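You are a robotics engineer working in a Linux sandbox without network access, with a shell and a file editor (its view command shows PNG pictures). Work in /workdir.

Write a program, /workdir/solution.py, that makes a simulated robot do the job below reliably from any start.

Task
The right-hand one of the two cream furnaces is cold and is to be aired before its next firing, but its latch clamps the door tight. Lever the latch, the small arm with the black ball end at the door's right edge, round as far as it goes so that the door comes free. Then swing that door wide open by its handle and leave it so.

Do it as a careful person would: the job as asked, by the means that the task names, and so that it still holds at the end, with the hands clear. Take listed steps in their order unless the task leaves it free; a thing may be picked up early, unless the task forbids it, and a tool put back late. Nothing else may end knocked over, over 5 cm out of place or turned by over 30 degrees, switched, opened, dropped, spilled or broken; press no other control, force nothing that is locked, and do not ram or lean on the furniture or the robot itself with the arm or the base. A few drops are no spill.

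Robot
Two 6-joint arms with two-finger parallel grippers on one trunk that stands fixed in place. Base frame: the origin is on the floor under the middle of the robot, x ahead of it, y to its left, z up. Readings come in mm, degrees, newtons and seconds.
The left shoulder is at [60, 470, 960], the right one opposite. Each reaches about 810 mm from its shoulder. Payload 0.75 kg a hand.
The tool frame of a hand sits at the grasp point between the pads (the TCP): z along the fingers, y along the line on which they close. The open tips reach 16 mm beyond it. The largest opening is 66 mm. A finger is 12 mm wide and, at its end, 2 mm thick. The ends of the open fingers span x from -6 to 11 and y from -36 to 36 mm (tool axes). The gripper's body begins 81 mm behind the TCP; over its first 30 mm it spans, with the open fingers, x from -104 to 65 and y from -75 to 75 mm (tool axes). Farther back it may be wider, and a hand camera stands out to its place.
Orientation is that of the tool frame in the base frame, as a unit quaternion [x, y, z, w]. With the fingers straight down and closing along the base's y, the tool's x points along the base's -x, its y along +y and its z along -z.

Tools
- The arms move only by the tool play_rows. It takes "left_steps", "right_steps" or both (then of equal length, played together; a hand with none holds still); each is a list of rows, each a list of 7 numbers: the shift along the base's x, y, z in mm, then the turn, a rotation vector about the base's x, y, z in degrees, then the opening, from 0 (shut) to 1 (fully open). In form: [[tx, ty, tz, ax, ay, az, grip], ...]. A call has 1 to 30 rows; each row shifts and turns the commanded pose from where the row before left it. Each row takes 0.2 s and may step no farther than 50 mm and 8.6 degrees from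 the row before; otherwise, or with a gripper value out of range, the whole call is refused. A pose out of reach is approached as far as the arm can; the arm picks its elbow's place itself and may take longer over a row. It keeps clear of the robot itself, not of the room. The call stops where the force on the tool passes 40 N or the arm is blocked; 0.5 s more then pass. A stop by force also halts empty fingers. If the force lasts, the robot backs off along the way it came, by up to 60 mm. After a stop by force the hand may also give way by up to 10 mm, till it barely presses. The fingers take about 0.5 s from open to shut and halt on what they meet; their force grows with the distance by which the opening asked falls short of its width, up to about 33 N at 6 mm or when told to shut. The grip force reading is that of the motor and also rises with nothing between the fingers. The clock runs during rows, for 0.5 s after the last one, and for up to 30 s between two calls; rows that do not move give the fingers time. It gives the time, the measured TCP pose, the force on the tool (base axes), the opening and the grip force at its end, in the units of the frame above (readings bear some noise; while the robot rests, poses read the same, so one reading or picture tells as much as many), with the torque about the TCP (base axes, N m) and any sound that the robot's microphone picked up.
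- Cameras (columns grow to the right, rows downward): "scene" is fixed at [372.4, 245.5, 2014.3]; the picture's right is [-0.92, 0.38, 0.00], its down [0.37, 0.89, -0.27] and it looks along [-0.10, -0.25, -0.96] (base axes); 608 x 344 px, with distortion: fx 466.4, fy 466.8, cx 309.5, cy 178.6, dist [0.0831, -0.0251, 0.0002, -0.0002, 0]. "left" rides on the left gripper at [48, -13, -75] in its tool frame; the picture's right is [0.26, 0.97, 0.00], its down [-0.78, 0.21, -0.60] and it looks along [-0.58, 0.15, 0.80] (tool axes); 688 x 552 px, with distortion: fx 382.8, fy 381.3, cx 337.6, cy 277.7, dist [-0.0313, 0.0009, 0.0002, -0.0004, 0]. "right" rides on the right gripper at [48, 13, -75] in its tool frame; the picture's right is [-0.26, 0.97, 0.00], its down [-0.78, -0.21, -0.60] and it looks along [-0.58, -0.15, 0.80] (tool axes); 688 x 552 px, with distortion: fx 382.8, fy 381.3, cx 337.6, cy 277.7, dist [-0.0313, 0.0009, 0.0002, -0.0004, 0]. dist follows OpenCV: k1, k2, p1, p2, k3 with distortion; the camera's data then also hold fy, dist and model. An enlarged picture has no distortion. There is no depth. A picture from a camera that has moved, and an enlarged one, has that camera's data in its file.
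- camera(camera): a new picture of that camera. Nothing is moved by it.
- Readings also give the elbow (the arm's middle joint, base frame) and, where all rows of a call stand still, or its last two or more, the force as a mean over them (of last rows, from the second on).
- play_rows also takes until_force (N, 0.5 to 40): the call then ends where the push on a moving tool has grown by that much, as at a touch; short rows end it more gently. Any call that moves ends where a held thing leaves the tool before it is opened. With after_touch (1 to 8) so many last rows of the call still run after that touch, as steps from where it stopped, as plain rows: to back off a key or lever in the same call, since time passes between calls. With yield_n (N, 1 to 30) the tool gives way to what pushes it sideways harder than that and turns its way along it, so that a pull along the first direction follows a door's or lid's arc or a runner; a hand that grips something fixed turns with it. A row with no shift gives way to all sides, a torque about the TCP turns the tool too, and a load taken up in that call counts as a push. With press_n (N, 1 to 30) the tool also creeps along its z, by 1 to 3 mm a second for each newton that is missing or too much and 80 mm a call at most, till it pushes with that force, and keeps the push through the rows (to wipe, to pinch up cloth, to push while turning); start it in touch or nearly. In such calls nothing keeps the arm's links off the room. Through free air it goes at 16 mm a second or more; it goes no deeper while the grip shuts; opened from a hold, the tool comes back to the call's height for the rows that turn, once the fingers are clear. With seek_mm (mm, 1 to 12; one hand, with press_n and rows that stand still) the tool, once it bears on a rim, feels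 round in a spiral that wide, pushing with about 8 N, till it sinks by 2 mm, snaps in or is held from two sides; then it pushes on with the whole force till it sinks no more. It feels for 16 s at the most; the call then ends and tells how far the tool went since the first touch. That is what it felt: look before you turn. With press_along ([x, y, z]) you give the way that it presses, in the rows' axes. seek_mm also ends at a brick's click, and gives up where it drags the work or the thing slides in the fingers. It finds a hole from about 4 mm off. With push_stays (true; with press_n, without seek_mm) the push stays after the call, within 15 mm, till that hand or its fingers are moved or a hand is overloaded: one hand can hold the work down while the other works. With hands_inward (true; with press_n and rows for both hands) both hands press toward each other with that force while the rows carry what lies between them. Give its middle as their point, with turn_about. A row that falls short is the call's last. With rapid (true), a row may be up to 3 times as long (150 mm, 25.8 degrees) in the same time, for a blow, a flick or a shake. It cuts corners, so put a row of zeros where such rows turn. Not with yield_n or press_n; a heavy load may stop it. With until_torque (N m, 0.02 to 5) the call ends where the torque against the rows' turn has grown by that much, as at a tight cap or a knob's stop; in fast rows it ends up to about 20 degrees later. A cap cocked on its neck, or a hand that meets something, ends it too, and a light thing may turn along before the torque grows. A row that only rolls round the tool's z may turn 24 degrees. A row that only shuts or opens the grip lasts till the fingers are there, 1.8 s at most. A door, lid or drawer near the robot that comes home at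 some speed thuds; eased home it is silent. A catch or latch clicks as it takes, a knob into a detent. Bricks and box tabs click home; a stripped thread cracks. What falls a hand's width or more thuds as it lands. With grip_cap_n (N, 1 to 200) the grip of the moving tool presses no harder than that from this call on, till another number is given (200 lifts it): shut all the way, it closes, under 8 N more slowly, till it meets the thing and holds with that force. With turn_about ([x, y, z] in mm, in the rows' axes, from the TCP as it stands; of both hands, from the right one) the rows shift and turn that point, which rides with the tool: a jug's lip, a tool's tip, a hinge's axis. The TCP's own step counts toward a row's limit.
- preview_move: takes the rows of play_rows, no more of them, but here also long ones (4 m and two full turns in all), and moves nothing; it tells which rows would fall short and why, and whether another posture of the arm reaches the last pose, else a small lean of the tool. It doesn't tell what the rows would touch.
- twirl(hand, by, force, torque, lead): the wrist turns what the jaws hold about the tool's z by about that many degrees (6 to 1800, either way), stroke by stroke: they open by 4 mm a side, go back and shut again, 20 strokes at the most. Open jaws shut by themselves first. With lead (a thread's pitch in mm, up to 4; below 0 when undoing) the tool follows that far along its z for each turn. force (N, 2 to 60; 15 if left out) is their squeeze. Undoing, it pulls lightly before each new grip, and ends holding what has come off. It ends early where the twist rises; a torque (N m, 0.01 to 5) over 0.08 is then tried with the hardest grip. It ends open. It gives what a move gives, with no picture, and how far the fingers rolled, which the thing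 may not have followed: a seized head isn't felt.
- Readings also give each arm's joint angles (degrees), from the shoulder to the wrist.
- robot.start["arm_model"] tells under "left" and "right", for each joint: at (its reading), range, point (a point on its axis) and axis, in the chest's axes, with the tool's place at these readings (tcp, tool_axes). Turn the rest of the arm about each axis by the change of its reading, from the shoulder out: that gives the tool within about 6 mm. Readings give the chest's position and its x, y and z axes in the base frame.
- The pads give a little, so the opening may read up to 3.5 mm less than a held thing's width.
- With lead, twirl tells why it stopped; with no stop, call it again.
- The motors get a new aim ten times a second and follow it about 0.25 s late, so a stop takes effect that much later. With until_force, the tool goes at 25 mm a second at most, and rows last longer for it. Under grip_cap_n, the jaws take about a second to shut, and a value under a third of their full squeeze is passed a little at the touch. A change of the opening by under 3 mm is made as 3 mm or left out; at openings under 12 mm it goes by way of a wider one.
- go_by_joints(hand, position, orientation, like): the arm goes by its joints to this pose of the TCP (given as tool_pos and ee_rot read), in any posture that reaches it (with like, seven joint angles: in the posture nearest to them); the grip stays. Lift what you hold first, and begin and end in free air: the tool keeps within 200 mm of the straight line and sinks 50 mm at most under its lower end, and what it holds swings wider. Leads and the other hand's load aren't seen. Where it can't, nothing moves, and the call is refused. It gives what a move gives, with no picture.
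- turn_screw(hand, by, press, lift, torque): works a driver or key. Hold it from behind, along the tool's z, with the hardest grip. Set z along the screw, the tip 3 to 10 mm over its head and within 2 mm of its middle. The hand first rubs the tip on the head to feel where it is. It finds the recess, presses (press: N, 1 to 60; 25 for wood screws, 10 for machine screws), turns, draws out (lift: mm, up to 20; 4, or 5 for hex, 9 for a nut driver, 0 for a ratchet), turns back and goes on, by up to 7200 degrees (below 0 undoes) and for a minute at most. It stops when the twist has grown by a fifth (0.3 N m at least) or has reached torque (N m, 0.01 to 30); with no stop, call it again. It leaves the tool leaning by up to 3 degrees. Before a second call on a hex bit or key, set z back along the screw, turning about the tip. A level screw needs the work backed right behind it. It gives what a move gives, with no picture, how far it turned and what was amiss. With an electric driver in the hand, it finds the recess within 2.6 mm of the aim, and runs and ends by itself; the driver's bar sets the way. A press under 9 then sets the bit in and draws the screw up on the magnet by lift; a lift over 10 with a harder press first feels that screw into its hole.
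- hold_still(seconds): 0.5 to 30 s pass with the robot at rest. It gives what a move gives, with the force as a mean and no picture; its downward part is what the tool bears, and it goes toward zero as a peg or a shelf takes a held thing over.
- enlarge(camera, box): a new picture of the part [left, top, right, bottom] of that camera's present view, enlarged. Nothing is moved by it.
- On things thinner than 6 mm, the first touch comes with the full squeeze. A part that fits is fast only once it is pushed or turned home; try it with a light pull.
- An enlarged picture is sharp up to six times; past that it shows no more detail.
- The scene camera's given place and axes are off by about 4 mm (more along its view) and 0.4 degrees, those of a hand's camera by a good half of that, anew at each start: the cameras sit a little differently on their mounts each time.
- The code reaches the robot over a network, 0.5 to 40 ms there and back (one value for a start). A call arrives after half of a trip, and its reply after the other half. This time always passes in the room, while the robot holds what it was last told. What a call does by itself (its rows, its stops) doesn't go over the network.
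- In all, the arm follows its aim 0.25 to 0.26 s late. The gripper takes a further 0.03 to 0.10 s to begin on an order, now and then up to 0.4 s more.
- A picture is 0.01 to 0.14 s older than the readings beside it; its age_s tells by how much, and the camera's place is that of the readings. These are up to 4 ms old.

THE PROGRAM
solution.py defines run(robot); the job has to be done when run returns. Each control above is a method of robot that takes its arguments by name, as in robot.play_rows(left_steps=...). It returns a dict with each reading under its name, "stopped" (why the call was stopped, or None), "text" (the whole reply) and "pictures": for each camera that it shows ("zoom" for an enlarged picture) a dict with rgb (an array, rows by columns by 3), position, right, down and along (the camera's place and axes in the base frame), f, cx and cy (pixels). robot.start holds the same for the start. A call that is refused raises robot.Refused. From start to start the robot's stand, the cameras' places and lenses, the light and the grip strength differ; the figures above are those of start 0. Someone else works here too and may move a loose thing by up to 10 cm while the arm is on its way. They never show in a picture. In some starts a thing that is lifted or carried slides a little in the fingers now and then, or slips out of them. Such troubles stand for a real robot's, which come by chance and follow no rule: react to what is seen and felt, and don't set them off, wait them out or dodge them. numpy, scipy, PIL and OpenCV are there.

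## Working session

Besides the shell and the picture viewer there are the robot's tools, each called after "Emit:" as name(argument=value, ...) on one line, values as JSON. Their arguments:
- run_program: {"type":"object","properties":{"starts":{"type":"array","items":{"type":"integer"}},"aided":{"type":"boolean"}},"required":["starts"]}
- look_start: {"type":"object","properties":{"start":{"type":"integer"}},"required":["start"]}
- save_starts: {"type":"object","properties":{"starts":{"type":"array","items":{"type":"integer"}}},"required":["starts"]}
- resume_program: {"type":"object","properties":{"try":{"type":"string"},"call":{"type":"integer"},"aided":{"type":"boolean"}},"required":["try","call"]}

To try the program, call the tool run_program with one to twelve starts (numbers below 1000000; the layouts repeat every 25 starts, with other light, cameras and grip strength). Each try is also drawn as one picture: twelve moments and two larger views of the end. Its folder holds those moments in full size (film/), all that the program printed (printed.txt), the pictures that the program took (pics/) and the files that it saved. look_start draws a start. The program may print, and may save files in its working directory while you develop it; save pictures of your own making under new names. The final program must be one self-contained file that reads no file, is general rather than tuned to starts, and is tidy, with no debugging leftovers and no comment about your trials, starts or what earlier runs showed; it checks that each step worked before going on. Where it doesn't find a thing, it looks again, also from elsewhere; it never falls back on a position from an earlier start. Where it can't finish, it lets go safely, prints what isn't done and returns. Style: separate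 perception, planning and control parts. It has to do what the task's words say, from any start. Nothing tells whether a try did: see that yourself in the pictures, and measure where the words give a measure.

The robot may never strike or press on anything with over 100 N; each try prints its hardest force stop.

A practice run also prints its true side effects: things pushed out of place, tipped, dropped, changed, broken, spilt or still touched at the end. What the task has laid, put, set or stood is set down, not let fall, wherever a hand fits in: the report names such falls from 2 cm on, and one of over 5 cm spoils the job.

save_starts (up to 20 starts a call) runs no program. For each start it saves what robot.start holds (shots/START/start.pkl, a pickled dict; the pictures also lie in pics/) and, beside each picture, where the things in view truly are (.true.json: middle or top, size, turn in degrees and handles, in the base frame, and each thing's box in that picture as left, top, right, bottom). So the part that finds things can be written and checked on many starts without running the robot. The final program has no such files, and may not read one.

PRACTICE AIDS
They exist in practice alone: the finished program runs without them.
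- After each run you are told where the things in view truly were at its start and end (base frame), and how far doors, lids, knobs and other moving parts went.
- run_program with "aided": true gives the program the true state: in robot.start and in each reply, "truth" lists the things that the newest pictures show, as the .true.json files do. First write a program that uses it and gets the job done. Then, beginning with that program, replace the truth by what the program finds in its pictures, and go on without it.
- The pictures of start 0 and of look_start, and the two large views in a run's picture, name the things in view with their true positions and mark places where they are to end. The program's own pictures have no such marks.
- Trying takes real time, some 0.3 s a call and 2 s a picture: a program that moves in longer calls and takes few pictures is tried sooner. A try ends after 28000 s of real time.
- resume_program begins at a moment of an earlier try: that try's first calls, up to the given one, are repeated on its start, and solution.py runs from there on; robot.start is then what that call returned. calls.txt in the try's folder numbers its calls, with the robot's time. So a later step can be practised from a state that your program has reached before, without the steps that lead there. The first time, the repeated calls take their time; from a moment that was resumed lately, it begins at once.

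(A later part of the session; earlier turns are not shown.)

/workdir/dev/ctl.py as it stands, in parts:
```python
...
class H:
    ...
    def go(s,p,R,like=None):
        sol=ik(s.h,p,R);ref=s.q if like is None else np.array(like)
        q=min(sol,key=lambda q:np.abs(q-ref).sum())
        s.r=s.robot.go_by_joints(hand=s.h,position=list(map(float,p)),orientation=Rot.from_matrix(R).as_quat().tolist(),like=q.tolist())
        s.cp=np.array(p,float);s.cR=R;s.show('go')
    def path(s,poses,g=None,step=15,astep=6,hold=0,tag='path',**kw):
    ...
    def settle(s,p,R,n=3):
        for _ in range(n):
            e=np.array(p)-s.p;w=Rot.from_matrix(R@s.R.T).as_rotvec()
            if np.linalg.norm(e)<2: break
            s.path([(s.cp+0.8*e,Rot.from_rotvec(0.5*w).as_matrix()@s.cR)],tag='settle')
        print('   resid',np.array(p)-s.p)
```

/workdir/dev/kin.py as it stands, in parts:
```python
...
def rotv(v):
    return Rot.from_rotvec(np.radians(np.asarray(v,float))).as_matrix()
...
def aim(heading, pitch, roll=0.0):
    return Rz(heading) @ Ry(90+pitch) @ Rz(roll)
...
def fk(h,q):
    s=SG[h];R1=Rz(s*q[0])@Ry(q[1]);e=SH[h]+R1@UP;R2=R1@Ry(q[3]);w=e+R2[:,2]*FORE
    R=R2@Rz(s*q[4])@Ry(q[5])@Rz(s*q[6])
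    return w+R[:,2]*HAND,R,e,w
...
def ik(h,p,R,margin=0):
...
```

Emit:
run_program(starts=[9], aided=true)

```text
start 9: the program ran to its end; ended at 33 s after 28 calls; force stops 2, the hardest at 40 N; side effects: furnace2 latch was not taken as far as it goes; furnace2 door was not taken as far as it goes; picture: runs/006_start9/film.png
truly, at the start (base frame, mm): right furnace latch middle [552.0, -131.0, 1066.0], turned to -0.0 degrees (shut 0.0, open 120.0); right furnace door middle [596.0, 58.0, 1073.0], turned to 0.0 degrees (shut 0.0, open 110.0); left furnace latch middle [552.0, 403.0, 1066.0], turned to -0.0 degrees (shut 0.0, open 120.0); left furnace door middle [596.0, 592.0, 1073.0], turned to 0.0 degrees (shut 0.0, open 110.0)
truly, at the end (base frame, mm): right furnace latch middle [552.0, -131.0, 1067.0], turned to 3.6 degrees (shut 0.0, open 120.0); right furnace door middle [596.0, 58.0, 1073.0], turned to 0.0 degrees (shut 0.0, open 110.0); left furnace latch middle [552.0, 403.0, 1066.0], turned to -0.0 degrees (shut 0.0, open 120.0); left furnace door middle [596.0, 592.0, 1073.0], turned to 0.0 degrees (shut 0.0, open 110.0); right furnace controller power switch middle [683.0, -85.0, 1367.0], turned to 24.0 degrees (shut 0.0, open 24.0); left furnace controller heat dial middle [674.0, 549.0, 1366.0], turned to 0.0 degrees (shut 0.0, open 120.0); left furnace controller power switch middle [683.0, 449.0, 1367.0], turned to 24.0 degrees (shut 0.0, open 24.0)
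truly, parts that move: right furnace latch turns from 0 (shut) to 120 (open) degrees: -0 at the start, -0 to 3.6 on the way, 3.6 at the end; right furnace door turns from 0 (shut) to 110 (open) degrees: 0 at the start, 0 to 0 on the way, 0 at the end; left furnace latch turns from 0 (shut) to 120 (open) degrees: -0 at the start, -0 to -0 on the way, -0 at the end; left furnace door turns from 0 (shut) to 110 (open) degrees: 0 at the start, 0 to 0 on the way, 0 at the end; right furnace controller power switch turns from 0 (shut) to 24 (open) degrees: 24 at the start, 24 to 24 on the way, 24 at the end; left furnace controller heat dial turns from 0 (shut) to 120 (open) degrees: 0 at the start, 0 to 0 on the way, 0 at the end; left furnace controller power switch turns from 0 (shut) to 24 (open) degrees: 24 at the start, 24 to 24 on the way, 24 at the end; right furnace controller stop key slides from 0 (shut) to 3 (open) mm: -0 at the start, -0 to -0 on the way, -0 at the end
 0.0 D 0.0
up8 t 18.3 p [ 530.6 -125.2 1068.3] err [  2.3   0.1 -13.4] rerr [-0.9  0.8 -0.3] F [1.3, -4.5, -8.6] T [0.06, -0.65, -0.18] gap 30.8 25.9 q [  52.   24.    0.   95. -110.   57.   34.]  L 0.0 D 0.0
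up16 t 19.6 p [ 531.  -125.1 1068.1] err [  2.7   0.2 -21.6] rerr [-1.   1.3 -0.4] F [1.8, -1.7, -11.4] T [0.1, -0.52, -0.14] gap 30.8 25.7 q [  52.   24.    0.   94. -109.   57.   33.]  L 0.0 D 0.0
up24 t 21.0 p [ 531.3 -125.  1067.7] err [  3.    0.3 -30. ] rerr [-1.4  1.9 -0.7] F [-1.1, -1.5, -15.6] T [0.13, -0.48, -0.22] gap 30.6 26.2 q [  52.   24.    0.   94. -108.   57.   31.]  L -0.0 D 0.0
up32 t 22.3 p [ 531.7 -124.7 1067.5] err [  3.4   0.6 -38.2] rerr [-1.9  2.8 -1. ] F [-5.7, -5.4, -19.4] T [0.05, -0.49, -0.18] gap 30.6 25.9 q [  52.   24.    0.   93. -107.   56.   30.]  L 0.0 D 0.0
up40 t 23.6 p [ 531.6 -124.6 1067.5] err [  3.3   0.7 -46.2] rerr [-2.4  3.6 -1.2] F [-4.9, -4.5, -22.9] T [-0.03, -0.46, -0.2] gap 30.4 25.6 q [  52.   24.    0.   93. -105.   56.   28.]  L 0.0 D 0.0
up48 t 24.9 p [ 532.  -124.4 1067.3] err [  3.7   0.9 -54.4] rerr [-2.9  4.4 -1.2] F [-8.7, -5.4, -24.9] T [-0.07, -0.36, -0.21] gap 30.4 25.7 q [  52.   24.    0.   92. -104.   56.   26.]  L 0.1 D 0.0
up56 t 26.3 p [ 532.6 -124.1 1067.1] err [  4.3   1.2 -62.6] rerr [-3.4  5.4 -1.6] F [-14.6, -11.7, -29.3] T [-0.16, -0.31, -0.09] gap 30.4 25.8 q [  52.   24.    0.   92. -102.   56.   24.]  L 0.3 D 0.0
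up64 t 27.6 p [ 533.  -123.7 1067.5] err [  4.7   1.6 -70.2] rerr [-3.3  6.  -1.8] F [-16.5, -12.6, -33.3] T [-0.11, -0.28, -0.17] gap 30.4 26.1 q [  52.   24.    0.   91. -101.   55.   23.]  L 1.6 D 0.0
up72 t 28.6 p [ 533.4 -123.2 1068.7] err [  5.1   2.1 -77. ] rerr [-3.8  6.7 -2. ] F [-0.5, 1.7, -0.5] T [-0.12, -0.18, 0.37] gap 30.1 26.3 q [  52.   24.    0.   91. -100.   55.   22.] stopped in row 3 (right hand): the force on the tool passed its limit at 40 N (the reading L 3.5 D 0.0
relax t 30.1 p [ 532.1 -123.3 1069.8] err [  3.8   2.  -11.9] rerr [-0.8  1.3  0.5] F [14.2, 10.2, -2.0] T [-0.06, 0.63, 0.29] gap 30.1 26.0 q [  52.   24.    0.   94. -110.   56.   33.]  L 3.6 D 0.0
open t 31.7 p [ 531.3 -122.9 1071.8] err [ 3.   2.4 -9.9] rerr [-0.5  0.7  0.4] F [11.5, 12.5, -2.6] T [0.07, 0.34, 0.26] gap 66.0 0.0 q [  52.   24.    0.   94. -110.   57.   34.]  L 3.6 D 0.0
path t 33.2 p [ 461.7 -122.1 1074.4] err [ 3.4  3.2 -7.3] rerr [-1.   0.2  0.4] F [11.0, 14.4, -3.5] T [-0.13, 0.15, 0.42] gap 66.0 0.1 q [  60.   17.    0.  104. -108.   64.   35.]  L 3.6 D 0.0
```

```bash
cd /workdir/runs/; cd $(ls -d * | tail -1); pwd; cut -c1-230 printed.txt; ls pics
```

```text
/workdir/runs/006_start9
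go t 1.9 p [ 395.6 -227.8 1096.1] err [-0.4 -1.8  0.1] rerr [-0.3  0.4 -0.3] F [1.3, 1.0, 7.9] T [-0.17, 0.32, -0.12] gap 66.0 0.1 q [ 43. -12.   0. 105. -19.  51.  30.]  L -0.0 D 0.0
go t 4.3 p [ 457.1 -126.8 1063.3] err [ 1.1 -0.8 -2.7] rerr [-0.2  0.7 -0.2] F [2.9, 2.6, 6.3] T [0.03, 0.34, 0.24] gap 66.0 0.0 q [  60.   17.    0.  106. -107.   65.   36.]  L -0.0 D 0.0
settle t 5.1 p [ 456.1 -126.4 1064.4] err [ 1.  -1.  -3.8] rerr [ 0.   0.7 -0.3] F [0.6, -0.7, 4.4] T [0.03, 0.35, 0.2] gap 66.0 0.0 q [  60.   17.    0.  106. -107.   66.   37.]  L -0.0 D 0.0
   resid [-0.1  0.4  1.6]
path t 6.6 p [ 519.5 -126.1 1059.1] err [-3.6 -0.7 -9.1] rerr [-0.5  1.  -0. ] F [-12.8, -12.8, 0.2] T [0.13, -0.13, -0.31] gap 66.0 0.0 q [  53.   23.    0.   97. -110.   58.   35.]  L -0.0 D 0.0
settle t 7.3 p [ 526.3 -126.1 1064.4] err [-2.  -0.8 -9.3] rerr [-0.7  0.9 -0.1] F [-12.6, -13.0, 1.2] T [0.12, -0.09, -0.32] gap 66.0 0.1 q [  52.   23.    0.   96. -111.   58.   35.]  L -0.0 D 0.0
   resid [-0.3  0.1  1.6]
grip t 8.9 p [ 527. -126. 1068.] err [-1.3 -0.7 -5.7] rerr [-0.7  0.4 -0. ] F [-13.3, -14.0, 0.0] T [0.01, -0.45, -0.24] gap 33.0 26.0 q [  52.   23.    0.   96. -111.   58.   35.]  L -0.0 D 0.0
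probe t 10.2 p [ 530.1 -124.5 1068.3] err [ 1.8 -9.2 -5.4] rerr [-0.4  0.7 -1.1] F [-14.3, -20.9, 1.9] T [-0.02, 0.07, 0.09] gap 31.2 25.7 q [  52.   24.    0.   94. -109.   58.   33.]  L -0.0 D 0.0
probe t 11.7 p [ 529.8 -125.5 1068.2] err [ 1.5  9.8 -5.5] rerr [-1.2 -0.3  1. ] F [25.8, 28.4, 5.5] T [0.15, 0.07, -0.33] gap 31.0 26.1 q [  52.   23.    0.   96. -113.   57.   36.]  L -0.0 D 0.0
probe t 13.1 p [ 529.8 -125.5 1068.3] err [ 1.5 -0.2 -5.4] rerr [-1.2  0.2  0.6] F [5.0, -3.2, 1.0] T [-0.01, -0.53, 0.07] gap 31.0 26.0 q [  52.   23.    0.   96. -112.   57.   35.]  L -0.0 D 0.0
probe t 14.4 p [ 530.9 -124.8 1068. ] err [-5.4  0.5 -5.7] rerr [-0.9  0.6  0.2] F [-20.4, -17.7, 0.4] T [-0.12, -0.06, 0.09] gap 30.8 26.0 q [  52.   24.    0.   95. -111.   57.   34.]  L 0.0 D 0.0
probe t 15.7 p [ 530.5 -125.1 1068.4] err [10.2  0.2 -5.3] rerr [-1.   0.1  0.3] F [4.4, 0.0, -1.2] T [0.11, -0.23, -0.39] gap 30.8 26.2 q [  52.   24.    0.   95. -112.   57.   35.] stopped in row 4 (right hand): the force on the
probe t 17.0 p [ 530.4 -125.2 1068.4] err [ 2.1  0.1 -5.3] rerr [-1.   0.1  0.3] F [6.8, -1.6, -2.6] T [-0.11, 0.31, 0.47] gap 30.8 26.1 q [  52.   24.    0.   95. -112.   57.   35.]  L 0.0 D 0.0
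up8 t 18.3 p [ 530.6 -125.2 1068.3] err [  2.3   0.1 -13.4] rerr [-0.9  0.8 -0.3] F [1.3, -4.5, -8.6] T [0.06, -0.65, -0.18] gap 30.8 25.9 q [  52.   24.    0.   95. -110.   57.   34.]  L 0.0 D 0.0
up16 t 19.6 p [ 531.  -125.1 1068.1] err [  2.7   0.2 -21.6] rerr [-1.   1.3 -0.4] F [1.8, -1.7, -11.4] T [0.1, -0.52, -0.14] gap 30.8 25.7 q [  52.   24.    0.   94. -109.   57.   33.]  L 0.0 D 0.0
up24 t 21.0 p [ 531.3 -125.  1067.7] err [  3.    0.3 -30. ] rerr [-1.4  1.9 -0.7] F [-1.1, -1.5, -15.6] T [0.13, -0.48, -0.22] gap 30.6 26.2 q [  52.   24.    0.   94. -108.   57.   31.]  L -0.0 D 0.0
up32 t 22.3 p [ 531.7 -124.7 1067.5] err [  3.4   0.6 -38.2] rerr [-1.9  2.8 -1. ] F [-5.7, -5.4, -19.4] T [0.05, -0.49, -0.18] gap 30.6 25.9 q [  52.   24.    0.   93. -107.   56.   30.]  L 0.0 D 0.0
up40 t 23.6 p [ 531.6 -124.6 1067.5] err [  3.3   0.7 -46.2] rerr [-2.4  3.6 -1.2] F [-4.9, -4.5, -22.9] T [-0.03, -0.46, -0.2] gap 30.4 25.6 q [  52.   24.    0.   93. -105.   56.   28.]  L 0.0 D 0.0
up48 t 24.9 p [ 532.  -124.4 1067.3] err [  3.7   0.9 -54.4] rerr [-2.9  4.4 -1.2] F [-8.7, -5.4, -24.9] T [-0.07, -0.36, -0.21] gap 30.4 25.7 q [  52.   24.    0.   92. -104.   56.   26.]  L 0.1 D 0.0
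up56 t 26.3 p [ 532.6 -124.1 1067.1] err [  4.3   1.2 -62.6] rerr [-3.4  5.4 -1.6] F [-14.6, -11.7, -29.3] T [-0.16, -0.31, -0.09] gap 30.4 25.8 q [  52.   24.    0.   92. -102.   56.   24.]  L 0.3 D 0.0
up64 t 27.6 p [ 533.  -123.7 1067.5] err [  4.7   1.6 -70.2] rerr [-3.3  6.  -1.8] F [-16.5, -12.6, -33.3] T [-0.11, -0.28, -0.17] gap 30.4 26.1 q [  52.   24.    0.   91. -101.   55.   23.]  L 1.6 D 0.0
up72 t 28.6 p [ 533.4 -123.2 1068.7] err [  5.1   2.1 -77. ] rerr [-3.8  6.7 -2. ] F [-0.5, 1.7, -0.5] T [-0.12, -0.18, 0.37] gap 30.1 26.3 q [  52.   24.    0.   91. -100.   55.   22.] stopped in row 3 (right hand): the force on 
relax t 30.1 p [ 532.1 -123.3 1069.8] err [  3.8   2.  -11.9] rerr [-0.8  1.3  0.5] F [14.2, 10.2, -2.0] T [-0.06, 0.63, 0.29] gap 30.1 26.0 q [  52.   24.    0.   94. -110.   56.   33.]  L 3.6 D 0.0
open t 31.7 p [ 531.3 -122.9 1071.8] err [ 3.   2.4 -9.9] rerr [-0.5  0.7  0.4] F [11.5, 12.5, -2.6] T [0.07, 0.34, 0.26] gap 66.0 0.0 q [  52.   24.    0.   94. -110.   57.   34.]  L 3.6 D 0.0
path t 33.2 p [ 461.7 -122.1 1074.4] err [ 3.4  3.2 -7.3] rerr [-1.   0.2  0.4] F [11.0, 14.4, -3.5] T [-0.13, 0.15, 0.42] gap 66.0 0.1 q [  60.   17.    0.  104. -108.   64.   35.]  L 3.6 D 0.0
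000_left.json
000_left.png
000_right.json
000_right.png
000_scene.json
000_scene.png
005_right.json
005_right.png
008_right.json
008_right.png
010_right.json
010_right.png
030_right.json
030_right.png
```

```bash
cd /workdir/runs/006_start9; python -c "
import cv2,numpy as np
L=lambda n:cv2.imread('pics/'+n+'_right.png')
im=np.vstack([np.hstack([L('005'),L('008')]),np.hstack([L('010'),L('030')])])
cv2.imwrite('/tmp/a.png',(255*(im/255)**0.7).astype(np.uint8))
"; cd /workdir; cat > dev/stiff.py <<'E'
import sys,pickle;sys.path.insert(0,'dev')
from kin import *
np.set_printoptions(precision=2,suppress=True,linewidth=220)
IDX=[0,1,3,4,5,6]
def jac(h,q):
    p,R,_,_=fk(h,q);J=[]
    for i in IDX:
        d=q.copy();d[i]+=1e-3;p2,R2,_,_=fk(h,d)
        J.append(np.r_[(p2-p)/1000,Rot.from_matrix(R2@R.T).as_rotvec()]/np.radians(1e-3))
    return np.array(J).T
if __name__=='__main__':
  D=[];Tq=[]
  for f in sys.argv[1:]:
    for tag,h,cp,cR,r in pickle.load(open(f,'rb')):
        if r['stopped']: continue
        q=np.array(r[h+'_joint angles']);qc=min(ik(h,cp,cR),key=lambda x:np.abs(x-q).sum())
        F=np.r_[r.get(h+'_mean force',r[h+'_contact_force']),r[h+'_ft_torque']]
        tau=jac(h,q).T@F
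        print(f'{tag:8s}',(q-qc)[IDX],tau, fk(h,q)[0]-r[h+'_tool_pos']);D.append((q-qc)[IDX]);Tq.append(tau)
  D=np.array(D);Tq=np.array(Tq)
  for i in range(6):
    a,b=np.polyfit(np.radians(D[:,i]),Tq[:,i],1);print(i,a,b,np.std(Tq[:,i]-a*np.radians(D[:,i])-b))
E
python dev/stiff.py runs/006_start9/log.pkl
```

```text
go       [-0.19 -0.03 -0.28  0.27  0.76 -0.26] [-0.1  -2.67 -3.22 -0.32 -0.76  0.06] [ 0.09 -0.17  0.49]
go       [-0.09  0.12 -0.05  0.68 -0.35 -0.52] [ 0.28 -2.6  -2.68 -1.07 -0.06  0.03] [-0.39  0.2  -0.47]
settle   [-0.12  0.25 -0.05  0.71 -0.12 -0.31] [-0.28 -2.06 -1.34 -0.41  0.27  0.03] [ 0.02 -0.25 -0.23]
path     [ 0.32  0.11  1.01  0.67  0.14 -0.04] [-1.79 -2.07  2.5   1.4   2.4   0.13] [ 0.2  -0.13 -0.07]
settle   [0.14 0.24 0.94 0.29 0.1  0.  ] [-2.05 -2.7   2.04  1.27  2.57  0.12] [ 0.   -0.26  0.13]
grip     [ 0.14  0.24  0.54  0.09  0.3  -0.2 ] [-2.11 -2.73  2.06  1.    2.76  0.01] [-0.08  0.21  0.1 ]
probe    [-0.55 -0.19  1.04  0.65  0.44 -0.24] [-4.48 -3.7   3.37  1.88  3.73 -0.02] [-0.19  0.11 -0.51]
probe    [ 0.37  1.54 -1.09 -1.05 -0.14 -0.23] [ 3.5   0.89 -7.52 -3.03 -3.43  0.15] [-0.14 -0.14  0.13]
probe    [-0.36  0.24  0.54 -0.91 -0.5  -0.1 ] [-3.3  -0.66 -1.02 -0.29  0.76 -0.01] [ 0.1  -0.4   0.58]
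probe    [ 0.56 -0.29  1.21  0.41  0.37 -0.5 ] [-1.53 -3.58  3.16  1.31  3.02 -0.12] [-0.14 -0.32  0.05]
probe    [-0.26  0.54  0.14 -0.61 -0.1  -0.1 ] [-3.02  1.83  0.82  0.48 -0.45 -0.1 ] [-0.12 -0.3   0.34]
up8      [-0.16  1.24  0.22  0.03  0.24  0.22] [-2.99  3.94  3.15  1.27  0.35  0.06] [-0.14 -0.56  0.24]
up16     [-0.06  2.    0.44  0.13  0.38  0.77] [-1.35  5.99  4.27  1.57 -0.53  0.11] [-0.43  0.5  -0.61]
up24     [-0.06  2.64  0.7   0.32  0.6   0.94] [-0.83  7.92  5.76  2.14 -0.88  0.14] [-0.17  0.18 -0.33]
up32     [-0.06  3.15  0.8   0.98  0.61  0.65] [-0.39  9.73  8.17  2.94 -0.81  0.06] [ 0.09 -0.21  0.46]
up40     [0.04 3.62 1.15 1.41 0.6  0.57] [-0.22 11.64  9.47  3.37 -1.12 -0.01] [-0.1   0.43  0.21]
up48     [0.04 4.17 1.43 1.83 0.77 0.43] [ 0.26 13.3  11.42  4.12 -1.13 -0.05] [ 0.03 -0.02  0.2 ]
up56     [0.04 4.68 1.56 2.62 0.83 0.01] [-0.08 14.9  14.03  5.08 -0.67 -0.14] [ 0.13 -0.32  0.36]
up64     [0.14 5.16 1.84 2.98 0.97 0.52] [-0.12 16.21 15.45  5.73 -0.48 -0.08] [-0.31  0.23  0.4 ]
relax    [-0.36  1.14 -0.18  0.23 -0.96 -0.28] [ 0.88  3.61 -1.08 -0.44 -2.66 -0.06] [ 0.05 -0.33 -0.38]
open     [-0.16  1.14 -0.18 -0.17 -0.46  0.22] [ 1.93  3.09 -1.33 -0.66 -2.57  0.07] [-0.35  0.11 -0.45]
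path     [-0.33  1.18 -0.41 -0.57 -0.39 -0.13] [ 2.39  4.01 -1.34 -1.14 -3.18 -0.13] [ 0.4  -0.32  0.25]
0 88.16866553740914 -0.6369885466315838 1.8405986513627601
1 214.94255047741837 -2.2276850845092424 1.1373266747882465
2 402.53159460073425 -0.5904624827276838 2.564904538986372
3 104.50428022792383 0.27901819728809396 1.0490811875585218
4 57.47532254010715 -0.31700443247763666 1.8966307194860825
5 3.595274671079203 0.006739661413821534 0.08550945826888008
```

View /tmp/a.png

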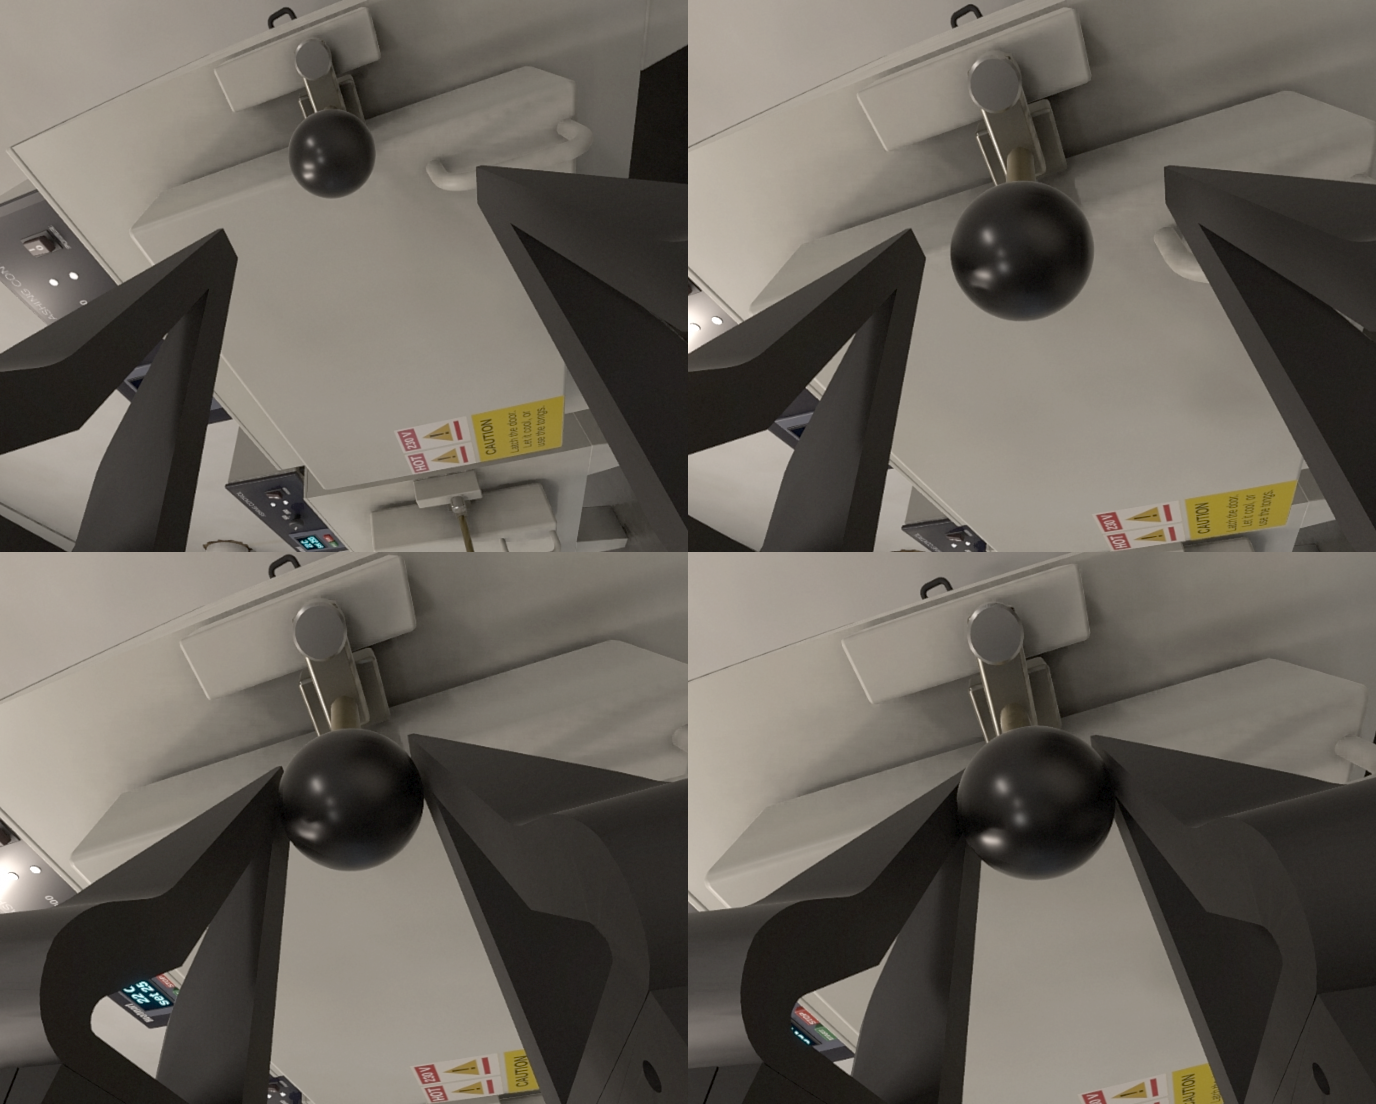

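```bash
cd /workdir; cat > dev/stiff2.py <<'E'
import sys,pickle;sys.path.insert(0,'dev')
from stiff import *
A=[];b=[];tags=[]
for f in sys.argv[1:]:
    for tag,h,cp,cR,r in pickle.load(open(f,'rb')):
        if r['stopped']: continue
        q=np.array(r[h+'_joint angles']);s=ik(h,cp,cR)
        if not s: continue
        qc=min(s,key=lambda x:np.abs(x-q).sum())
        F=np.array(r.get(h+'_mean force',r[h+'_contact_force']))
        J=jac(h,q);P=np.linalg.pinv(J[:3].T)
        A.append(np.hstack([P@np.diag(np.radians((q-qc)[IDX]))[:,:5],P[:,1:3]]));b.append(F);tags.append(tag)
x,*_=np.linalg.lstsq(np.vstack(A),np.hstack(b),rcond=None);print(x)
for t,a,F in zip(tags,A,b): print(t,F,a@x-F)
E
python dev/stiff2.py runs/006_start9/log.pkl
```

```text
[100.18 192.97 285.35 298.9  215.14  -1.12  -0.38]
go [1.3 1.  7.9] [-6.22 -4.65 -4.92]
go [2.9 2.6 6.3] [-3.64 -3.91 -6.51]
settle [ 0.6 -0.7  4.4] [-1.9  -1.55 -5.01]
path [-12.8 -12.8   0.2] [-6.94 -0.64 -3.84]
settle [-12.6 -13.    1.2] [-2.79  2.55 -4.71]
grip [-12.81 -13.45   0.81] [ 2.95  6.74 -2.31]
probe [-16.47 -21.84   1.45] [-4.84  4.23 -4.3 ]
probe [25.71 27.01  5.44] [ 4.07 -4.15 -3.46]
probe [ 6.51 -2.41  1.02] [-5.11  3.83 -1.56]
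probe [-19.32 -17.6    1.52] [-7.06  0.73 -4.33]
probe [ 6.92 -2.36 -2.29] [-1.92  5.67  2.16]
up8 [ 1.72 -4.71 -8.34] [0.97 5.6  4.57]
up16 [  0.66  -2.09 -11.61] [2.12 3.04 4.01]
up24 [ -0.78  -1.87 -15.18] [1.64 0.99 3.99]
up32 [ -5.74  -4.64 -19.29] [4.97 2.03 4.73]
up40 [ -5.8   -4.29 -22.49] [ 0.79 -1.2   4.03]
up48 [ -9.46  -5.93 -25.94] [ 0.74 -2.6   3.7 ]
up56 [-14.49 -10.57 -29.87] [ 2.82 -0.46  3.92]
up64 [-16.53 -12.01 -32.68] [ 1.16 -1.53  3.27]
relax [13.43 11.1  -2.31] [ 1.18 -1.39 -0.52]
open [11.17 11.79 -2.01] [ 1.89 -2.67  0.2 ]
path [11.  14.4 -3.5] [ 5.85 -1.14  3.02]
```

```bash
cd /workdir && cat > dev/ex2.py <<'E'
def run(robot):
    T={t['name']:t for t in robot.start['truth']}
    piv=np.array(T['right furnace latch']['pivot']);ball=np.array(T['right furnace latch']['handles'][0])
    r=H(robot,'right')
    r.go(ball+[-130,-100,30],aim(20,50))
    R0=aim(0,0,-90)
    r.go(ball+[-70,0,0],R0,like=[52,23,0,96,-110,58,35])
    r.settle(ball+[-70,0,0],R0)
    r.path([(r.cp+[70,0,0],r.cR)])
    r.settle(ball+[2,0,0],R0)
    r.path([],g=0,hold=4,tag='grip')
    p0=r.cp.copy();Rc=r.cR.copy()
    u=np.array([-0.79,0.61,0])
    for d in list(range(0,41,5))+list(range(30,-41,-10))+[0]:
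        if not r.path([(p0+u*d,Rc)],hold=3,tag=f'side{d}'): break
    for d in range(0,41,4):
        if not r.path([(p0,rotv([d,0,0])@Rc)],hold=3,tag=f'roll{d}'): break
    r.path([],g=1,hold=4,tag='open')
    r.path([(r.cp+[-70,0,0],r.cR)])
E
cat dev/kin.py dev/ctl.py dev/ex2.py > solution.py; cat > last.sh <<'E'
#!/bin/bash
ls -d /workdir/runs/* | tail -${1:-1}
E
chmod +x last.sh
```

```text
(no output)
```

Emit:
run_program(starts=[1], aided=true)

```text
start 1: the program ran to its end; ended at 40 s after 29 calls; force stops 2, the hardest at 55 N; side effects: furnace2 latch was not taken as far as it goes; furnace2 door was not taken as far as it goes; picture: runs/007_start1/film.png
truly, at the start (base frame, mm): right furnace latch middle [502.0, -131.0, 1066.0], turned to -0.0 degrees (shut 0.0, open 120.0); right furnace door middle [546.0, 58.0, 1073.0], turned to 0.0 degrees (shut 0.0, open 110.0); left furnace latch middle [502.0, 403.0, 1066.0], turned to -0.0 degrees (shut 0.0, open 120.0); left furnace door middle [546.0, 592.0, 1073.0], turned to 0.0 degrees (shut 0.0, open 110.0)
truly, at the end (base frame, mm): right furnace latch middle [502.0, -131.0, 1066.0], turned to 0.1 degrees (shut 0.0, open 120.0); right furnace door middle [546.0, 58.0, 1073.0], turned to 0.0 degrees (shut 0.0, open 110.0); left furnace latch middle [502.0, 403.0, 1066.0], turned to -0.0 degrees (shut 0.0, open 120.0); left furnace door middle [546.0, 592.0, 1073.0], turned to 0.0 degrees (shut 0.0, open 110.0); right furnace controller power switch middle [633.0, -85.0, 1367.0], turned to 24.0 degrees (shut 0.0, open 24.0); right furnace controller heat dial middle [624.0, 15.0, 1366.0], turned to 0.0 degrees (shut 0.0, open 120.0); left furnace controller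 heat dial middle [624.0, 549.0, 1366.0], turned to 0.0 degrees (shut 0.0, open 120.0); left furnace controller power switch middle [633.0, 449.0, 1367.0], turned to 24.0 degrees (shut 0.0, open 24.0); left furnace controller stop key middle [631.0, 659.0, 1342.0], slid to -0.0 (shut 0.0, open 3.0); left furnace controller start key middle [631.0, 692.0, 1342.0], slid to -0.0 (shut 0.0, open 3.0)
truly, parts that move: right furnace latch turns from 0 (shut) to 120 (open) degrees: -0 at the start, -0 to 0.3 on the way, 0.1 at the end; right furnace door turns from 0 (shut) to 110 (open) degrees: 0 at the start, 0 to 0 on the way, 0 at the end; left furnace latch turns from 0 (shut) to 120 (open) degrees: -0 at the start, -0 to -0 on the way, -0 at the end; left furnace door turns from 0 (shut) to 110 (open) degrees: 0 at the start, 0 to 0 on the way, 0 at the end; right furnace controller power switch turns from 0 (shut) to 24 (open) degrees: 24 at the start, 24 to 24 on the way, 24 at the end; right furnace controller heat dial turns from 0 (shut) to 120 (open) degrees: 0 at the start, 0 to 0 on the way, 0 at the end; left furnace controller heat dial turns from 0 (shut) to 120 (open) degrees: 0 at the start, 0 to 0 on the way, 0 at the end; left furnace controller power switch turns from 0 (shut) to 24 (open) degrees: 24 at the start, 24 to 24 on the way, 24 at the end
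.4  1.6 -3.2] F [26.7, 2.7, 0.4] T [0.01, -0.1, -0.26] gap 30.0 30.8 q [  59.   20.    0.  102. -105.   66.   34.]  L 0.3 D 0.0
side20 t 25.2 p [ 475.4 -125.8 1058.9] err [ 12.5 -12.5 -17. ] rerr [-1.4  1.2 -2.6] F [15.4, 7.5, 0.2] T [0.02, 0.36, -0.36] gap 30.4 31.0 q [  59.   20.    0.  102. -106.   66.   35.]  L 0.3 D 0.0
side10 t 26.6 p [ 475.8 -125.9 1059. ] err [  5.   -6.5 -16.9] rerr [-1.5  1.4 -1.7] F [1.7, 6.1, -2.7] T [0.03, -0.3, -0.45] gap 30.4 30.9 q [  58.   20.    0.  103. -107.   65.   35.]  L 0.3 D 0.0
side0 t 27.9 p [ 476.3 -125.9 1058.8] err [ -2.4  -0.4 -17.1] rerr [-1.5  1.6 -1.1] F [-12.1, 1.0, -1.9] T [-0.06, -0.24, -0.43] gap 30.4 31.1 q [  58.   20.    0.  103. -107.   64.   36.]  L 0.3 D 0.0
side-10 t 29.3 p [ 479.2 -124.9 1058.9] err [ -7.4   6.7 -17. ] rerr [-1.2  1.4  0.2] F [-14.5, 5.8, -0.1] T [0.03, -0.19, -0.47] gap 30.0 31.3 q [  58.   19.    0.  103. -109.   62.   37.]  L 0.3 D 0.0
side-20 t 30.6 p [ 482.9 -123.7 1058.8] err [-11.6  14.  -17.1] rerr [-1.3  1.2  1.5] F [-15.6, 8.3, -0.1] T [-0.01, -0.19, -0.47] gap 28.9 30.9 q [  57.   19.    0.  104. -110.   61.   37.]  L 0.2 D 0.0
side-30 t 32.0 p [ 487.5 -123.6 1059. ] err [-14.9  20.2 -16.9] rerr [-1.6  1.3  2.4] F [-19.4, 7.4, -0.3] T [0.0, -0.14, -0.45] gap 28.1 31.1 q [  56.   19.    0.  104. -112.   60.   38.]  L 0.2 D 0.0
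side-40 t 33.3 p [ 495.4 -126.8 1059.1] err [-14.9  23.1 -16.8] rerr [-1.9  1.2  3.1] F [-15.5, 5.2, -0.2] T [-0.03, -0.22, -0.46] gap 25.0 31.1 q [  54.   19.    0.  104. -113.   58.   38.]  L 0.1 D 0.0
side0 t 34.8 p [ 493.8 -127.7 1059.6] err [ 15.1  -2.2 -16.3] rerr [-2.   1.3  1.1] F [5.8, 3.0, 0.0] T [0.13, -0.46, -0.53] gap 25.4 30.5 q [  55.   20.    0.  102. -111.   60.   36.] stopped in row 5 (right hand): the force on the tool passed its limit at 55 N (the reading L 0.1 D 0.0
roll0 t 36.0 p [ 492.9 -127.9 1059.3] err [ 14.2  -2.4 -16.6] rerr [-1.8  1.3  0.7] F [5.1, 0.3, 0.2] T [0.2, -0.66, -0.5] gap 25.7 30.9 q [  56.   20.    0.  102. -110.   60.   36.] stopped in row 4 (right hand): the force on the tool passed its limit at 55 N (the reading L 0.1 D 0.0
open t 38.4 p [ 493.1 -128.1 1059. ] err [ 0.2 -0.2 -0.3] rerr [-0.1  0.1 -0. ] F [0.6, -1.3, 0.2] T [0.03, 0.28, 0.21] gap 65.5 0.0 q [  55.   20.    0.  102. -110.   60.   36.]  L 0.1 D 0.0
path t 39.9 p [ 426.6 -125.2 1053.2] err [ 3.7  2.7 -6.1] rerr [-1.1  0.   0.1] F [8.6, 12.7, -2.9] T [-0.1, 0.13, 0.28] gap 65.5 0.2 q [  64.   16.    0.  111. -106.   68.   37.]  L 0.1 D 0.0
```

```bash
cd /workdir; d=$(./last.sh); grep -E '^(side|roll)' $d/printed.txt | sed -E 's/ t [0-9.]+//; s/ q \[[^]]*\]//' | cut -c1-170; python dev/stiff.py $d/log.pkl | cut -c1-88 | tail -40
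```

```text
side0 p [ 478.7 -124.8 1058.9] err [ -0.    0.7 -17. ] rerr [-1.1  1.8 -0.2] F [-4.9, -6.8, 0.0] T [0.15, 0.39, 0.18] gap 29.6 31.2  L 0.2 D 0.0
side5 p [ 478.4 -124.8 1059. ] err [  3.6  -2.3 -16.9] rerr [-1.1  1.7 -0.3] F [-0.7, -11.2, -0.2] T [0.04, 0.37, 0.43] gap 29.6 30.7  L 0.2 D 0.0
side10 p [ 478.1 -125.1 1059.2] err [  7.3  -5.7 -16.7] rerr [-1.1  1.6 -0.4] F [11.0, -6.2, -0.2] T [0.13, 0.54, 0.44] gap 29.6 31.0  L 0.2 D 0.0
side15 p [ 478.  -125.  1059.3] err [ 11.1  -8.6 -16.6] rerr [-1.2  1.6 -0.9] F [14.0, -8.7, -0.5] T [0.13, 0.19, 0.47] gap 29.6 30.9  L 0.2 D 0.0
side20 p [ 477.7 -125.1 1059.4] err [ 14.8 -11.8 -16.5] rerr [-1.1  1.5 -1.4] F [23.7, -5.8, 0.2] T [0.14, 0.34, 0.53] gap 29.6 30.9  L 0.2 D 0.0
side25 p [ 477.6 -124.8 1059.2] err [ 18.6 -14.5 -16.7] rerr [-1.2  1.6 -1.9] F [25.5, -5.9, -0.7] T [0.17, 0.21, 0.51] gap 30.0 31.2  L 0.3 D 0.0
side30 p [ 476.  -125.5 1059.3] err [ 21.  -18.3 -16.6] rerr [-1.4  1.4 -2.3] F [29.6, -6.7, -1.0] T [0.08, 0.26, 0.53] gap 30.0 30.8  L 0.3 D 0.0
side35 p [ 475.1 -125.8 1059.3] err [ 24.  -21.6 -16.6] rerr [-1.4  1.6 -2.8] F [31.7, -7.5, -0.3] T [0.1, 0.28, 0.52] gap 30.0 31.1  L 0.3 D 0.0
side40 p [ 474.6 -125.9 1059.3] err [ 27.5 -24.8 -16.6] rerr [-1.4  1.4 -3.2] F [32.8, -9.1, 0.4] T [0.05, 0.26, 0.54] gap 30.0 31.1  L 0.3 D 0.0
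side30 p [ 474.8 -125.8 1059.3] err [ 19.8 -18.6 -16.6] rerr [-1.4  1.6 -3.2] F [26.7, 2.7, 0.4] T [0.01, -0.1, -0.26] gap 30.0 30.8  L 0.3 D 0.0
side20 p [ 475.4 -125.8 1058.9] err [ 12.5 -12.5 -17. ] rerr [-1.4  1.2 -2.6] F [15.4, 7.5, 0.2] T [0.02, 0.36, -0.36] gap 30.4 31.0  L 0.3 D 0.0
side10 p [ 475.8 -125.9 1059. ] err [  5.   -6.5 -16.9] rerr [-1.5  1.4 -1.7] F [1.7, 6.1, -2.7] T [0.03, -0.3, -0.45] gap 30.4 30.9  L 0.3 D 0.0
side0 p [ 476.3 -125.9 1058.8] err [ -2.4  -0.4 -17.1] rerr [-1.5  1.6 -1.1] F [-12.1, 1.0, -1.9] T [-0.06, -0.24, -0.43] gap 30.4 31.1  L 0.3 D 0.0
side-10 p [ 479.2 -124.9 1058.9] err [ -7.4   6.7 -17. ] rerr [-1.2  1.4  0.2] F [-14.5, 5.8, -0.1] T [0.03, -0.19, -0.47] gap 30.0 31.3  L 0.3 D 0.0
side-20 p [ 482.9 -123.7 1058.8] err [-11.6  14.  -17.1] rerr [-1.3  1.2  1.5] F [-15.6, 8.3, -0.1] T [-0.01, -0.19, -0.47] gap 28.9 30.9  L 0.2 D 0.0
side-30 p [ 487.5 -123.6 1059. ] err [-14.9  20.2 -16.9] rerr [-1.6  1.3  2.4] F [-19.4, 7.4, -0.3] T [0.0, -0.14, -0.45] gap 28.1 31.1  L 0.2 D 0.0
side-40 p [ 495.4 -126.8 1059.1] err [-14.9  23.1 -16.8] rerr [-1.9  1.2  3.1] F [-15.5, 5.2, -0.2] T [-0.03, -0.22, -0.46] gap 25.0 31.1  L 0.1 D 0.0
side0 p [ 493.8 -127.7 1059.6] err [ 15.1  -2.2 -16.3] rerr [-2.   1.3  1.1] F [5.8, 3.0, 0.0] T [0.13, -0.46, -0.53] gap 25.4 30.5 stopped in row 5 (right hand): the for
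roll0 p [ 492.9 -127.9 1059.3] err [ 14.2  -2.4 -16.6] rerr [-1.8  1.3  0.7] F [5.1, 0.3, 0.2] T [0.2, -0.66, -0.5] gap 25.7 30.9 stopped in row 4 (right hand): the force
go       [-0.13  0.26 -0.48  0.38  0.96 -0.29] [-0.1  -2.06 -2.35 -0.31 -0.33  0.03] [-0
go       [-0.16  0.21  0.15  0.69 -0.19 -0.01] [-0.14 -2.05 -1.29 -0.46  0.57  0.05] [-0
settle   [-0.13  0.38  0.45  0.54 -0.36  0.13] [-1.17 -1.41  0.02  0.3   0.93  0.07] [-0
settle   [-0.14  0.59  0.61  0.35 -0.26  0.15] [-1.67 -1.12  1.12  0.79  0.96 -0.01] [-0
settle   [-0.15  0.74  0.78  0.38 -0.1   0.06] [-2.1  -0.71  2.08  1.24  1.22  0.01] [-0
path     [ 0.27  0.7   0.42  0.65  0.37 -0.08] [-2.4  -2.17  1.75  1.27  2.36  0.12] [0.
settle   [ 0.12  0.7   0.5   0.41  0.02 -0.19] [-0.38 -0.88  1.11  0.64  1.14  0.03] [ 0
grip     [ 0.12  1.2   0.5   1.01 -0.28 -0.19] [-0.91 -0.37  1.79  1.21  0.58  0.13] [-0
side0    [ 0.12  1.2   0.5   1.01 -0.28 -0.19] [-1.02 -0.62  1.5   1.    0.66  0.15] [-0
side5    [-0.58  1.12  0.62  0.53 -0.73  0.07] [-3.82 -0.74  1.45  1.08  1.05  0.03] [ 0
side10   [-1.18  1.14  0.66  0.16 -0.99  0.34] [-5.89  0.01  0.1   0.85  0.44  0.12] [ 0
side15   [-1.67  1.34  0.41  0.19 -0.94  0.2 ] [-7.64 -0.03 -0.19  0.71  0.79  0.12] [-0
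side20   [-2.26  1.33  0.38  0.02 -1.09  0.36] [-9.63  0.91 -1.08  0.55  0.19  0.13] [-0
side25   [-2.85  1.42  0.16  0.16 -1.24  0.02] [-10.9    1.29  -1.07   0.6    0.25   0.1
side30   [-3.24  1.39  0.36  0.01 -1.08 -0.02] [-12.32   1.31  -1.53   0.46   0.21   0.0
side35   [-3.73  1.36  0.28  0.06 -1.13 -0.05] [-13.6    1.04  -1.48   0.61   0.51   0.0
side40   [-4.21  1.41  0.31  0.01 -1.17  0.01] [-14.55   1.12  -1.45   0.62   0.58   0.0
side30   [-2.94  1.69 -0.14  0.91 -0.18 -0.52] [-8.95  1.47 -2.41 -0.23 -0.13  0.02] [ 0
side20   [-1.66  1.83 -0.12  1.02  0.61 -0.54] [-2.8   1.7  -2.31 -0.47 -1.3   0.01] [-0
side10   [-0.58  1.64  0.16  1.16  0.81 -0.46] [ 1.13  1.67 -0.53 -0.32 -0.76  0.04] [-0
side0    [ 0.62  1.5   0.3   1.71  1.02 -0.79] [ 4.24  0.46  1.3   0.14 -0.03 -0.05] [-0
side-10  [ 1.42  1.42  0.5   1.17  0.83 -0.22] [ 6.65 -0.32  0.44 -0.41 -0.42  0.03] [-0
side-20  [2.02 1.41 0.56 0.65 0.44 0.04] [ 8.48 -0.26  0.33 -0.74 -0.85 -0.01] [ 0.3  -0
side-30  [ 2.63  1.46  0.59  0.25  0.15 -0.19] [ 9.6  -0.36  0.64 -0.78 -1.01 -0.  ] [ 0
side-40  [ 2.64  1.36  0.58 -0.25 -0.33 -0.34] [ 8.26 -0.58  0.75 -0.67 -0.64 -0.04] [ 0
open     [-0.07 -0.02 -0.11  0.17 -0.   -0.39] [-0.37  0.13  0.44  0.29 -0.13  0.03] [ 0
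path     [-0.28  1.28 -0.62 -0.41 -0.15 -0.34] [ 1.96  2.93 -1.62 -1.18 -2.59 -0.1 ] [-0
0 205.42200609446257 -0.09688100257783808 1.6525507901517116
1 103.48321999670688 -1.99786613018698 0.9077824857874905
2 167.6444760303545 -0.9902278534501795 0.9523345737617169
3 2.348708192770988 0.23087668880193413 0.6926194281447047
4 -24.800605114867462 0.07230179647412507 0.9103079712402675
5 6.8250587115186265 0.061150165539053954 0.05411170048582604
```

```bash
cd /workdir && cat >> dev/kin.py <<'E'
IDX=[0,1,3,4,5,6]
def jacv(h,q):
    p=fk(h,q)[0];J=[]
    for i in IDX:
        d=np.array(q,float);d[i]+=1e-3
        J.append((fk(h,d)[0]-p)/1000/np.radians(1e-3))
    return np.array(J).T
KJ=np.array([130,190,260,85,85,10.])
def pushed(h,p,R,F,qref):
    q=min(ik(h,p,R),key=lambda x:np.abs(x-qref).sum()).copy()
    q[IDX]+=np.degrees(jacv(h,q).T@(np.array(F)+[0,0,3])/KJ)
    return fk(h,q)[:2]
E
cat > dev/ex2.py <<'E'
def latch(robot,r,ball):
    R0=aim(0,0,-90)
    r.go(ball+[-130,-100,30],aim(20,50))
    r.go(ball+[-70,0,0],R0,like=[52,23,0,96,-110,58,35])
    r.settle(ball+[-70,0,0],R0,1)
    r.path([(r.cp+[70,0,0],r.cR)])
    r.settle(ball+[3,0,0],R0)
    r.path([],g=0,hold=4,tag='grip')
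    p0=r.p;c=p0-[0,27,0];f=3;a=0;stall=0
    for it in range(45):
        at=a+8
        t=rotv([at,0,0])@[0,0,1]
        p=c+rotv([at,0,0])@[0,27,0];p[0]=r.p[0]
        r.path([pushed('right',p,rotv([at+6,0,0])@R0,f*t,r.q)],tag=f'f{f:.0f} a{a:.0f}',step=20)
        d=r.p-c;an=np.degrees(np.arctan2(d[2],d[1]))
        print('    a',round(an,1),'rad',np.hypot(d[1],d[2]).round(1),'Ft',np.round(np.dot(r.r['right_contact_force'],t),1))
        if an-a<3: f+=2.5;stall+=1
        else: stall=0
        if an-a>12: f-=2.5
        a=an
        if a>100 and stall>=3 or f>40: break
    r.path([pushed('right',r.p,r.R,[0,0,0],r.q)],tag='relax')
    r.path([],g=1,hold=2,tag='open')
    r.path([(r.cp+[-70,0,0],r.cR)])
def run(robot):
    T={t['name']:t for t in robot.start['truth']}
    ball=np.array(T['right furnace latch']['handles'][0])
    r=H(robot,'right')
    latch(robot,r,ball)
    robot.camera(camera='right')
E
cat dev/kin.py dev/ctl.py dev/ex2.py > solution.py; cat > dev/lat.py <<'E'
import sys,pickle,numpy as np
for d in sys.argv[1:]:
    print(d)
    for tag,h,cp,cR,r in pickle.load(open(d+'/log.pkl','rb')):
        if tag[0]=='f' or tag in('grip','relax','open'):
            T={t['name']:t for t in r.get('truth',[])}
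            print(f'{tag:9s}',r[h+'_tool_pos'],'F',r[h+'_contact_force'],'Tx',r[h+'_ft_torque'][0],'gap',r[h+'_finger_gap'],'L',T.get('right furnace latch',{}).get('now'),(r['stopped'] or '')[30:90])
E
```

```text
(no output)
```

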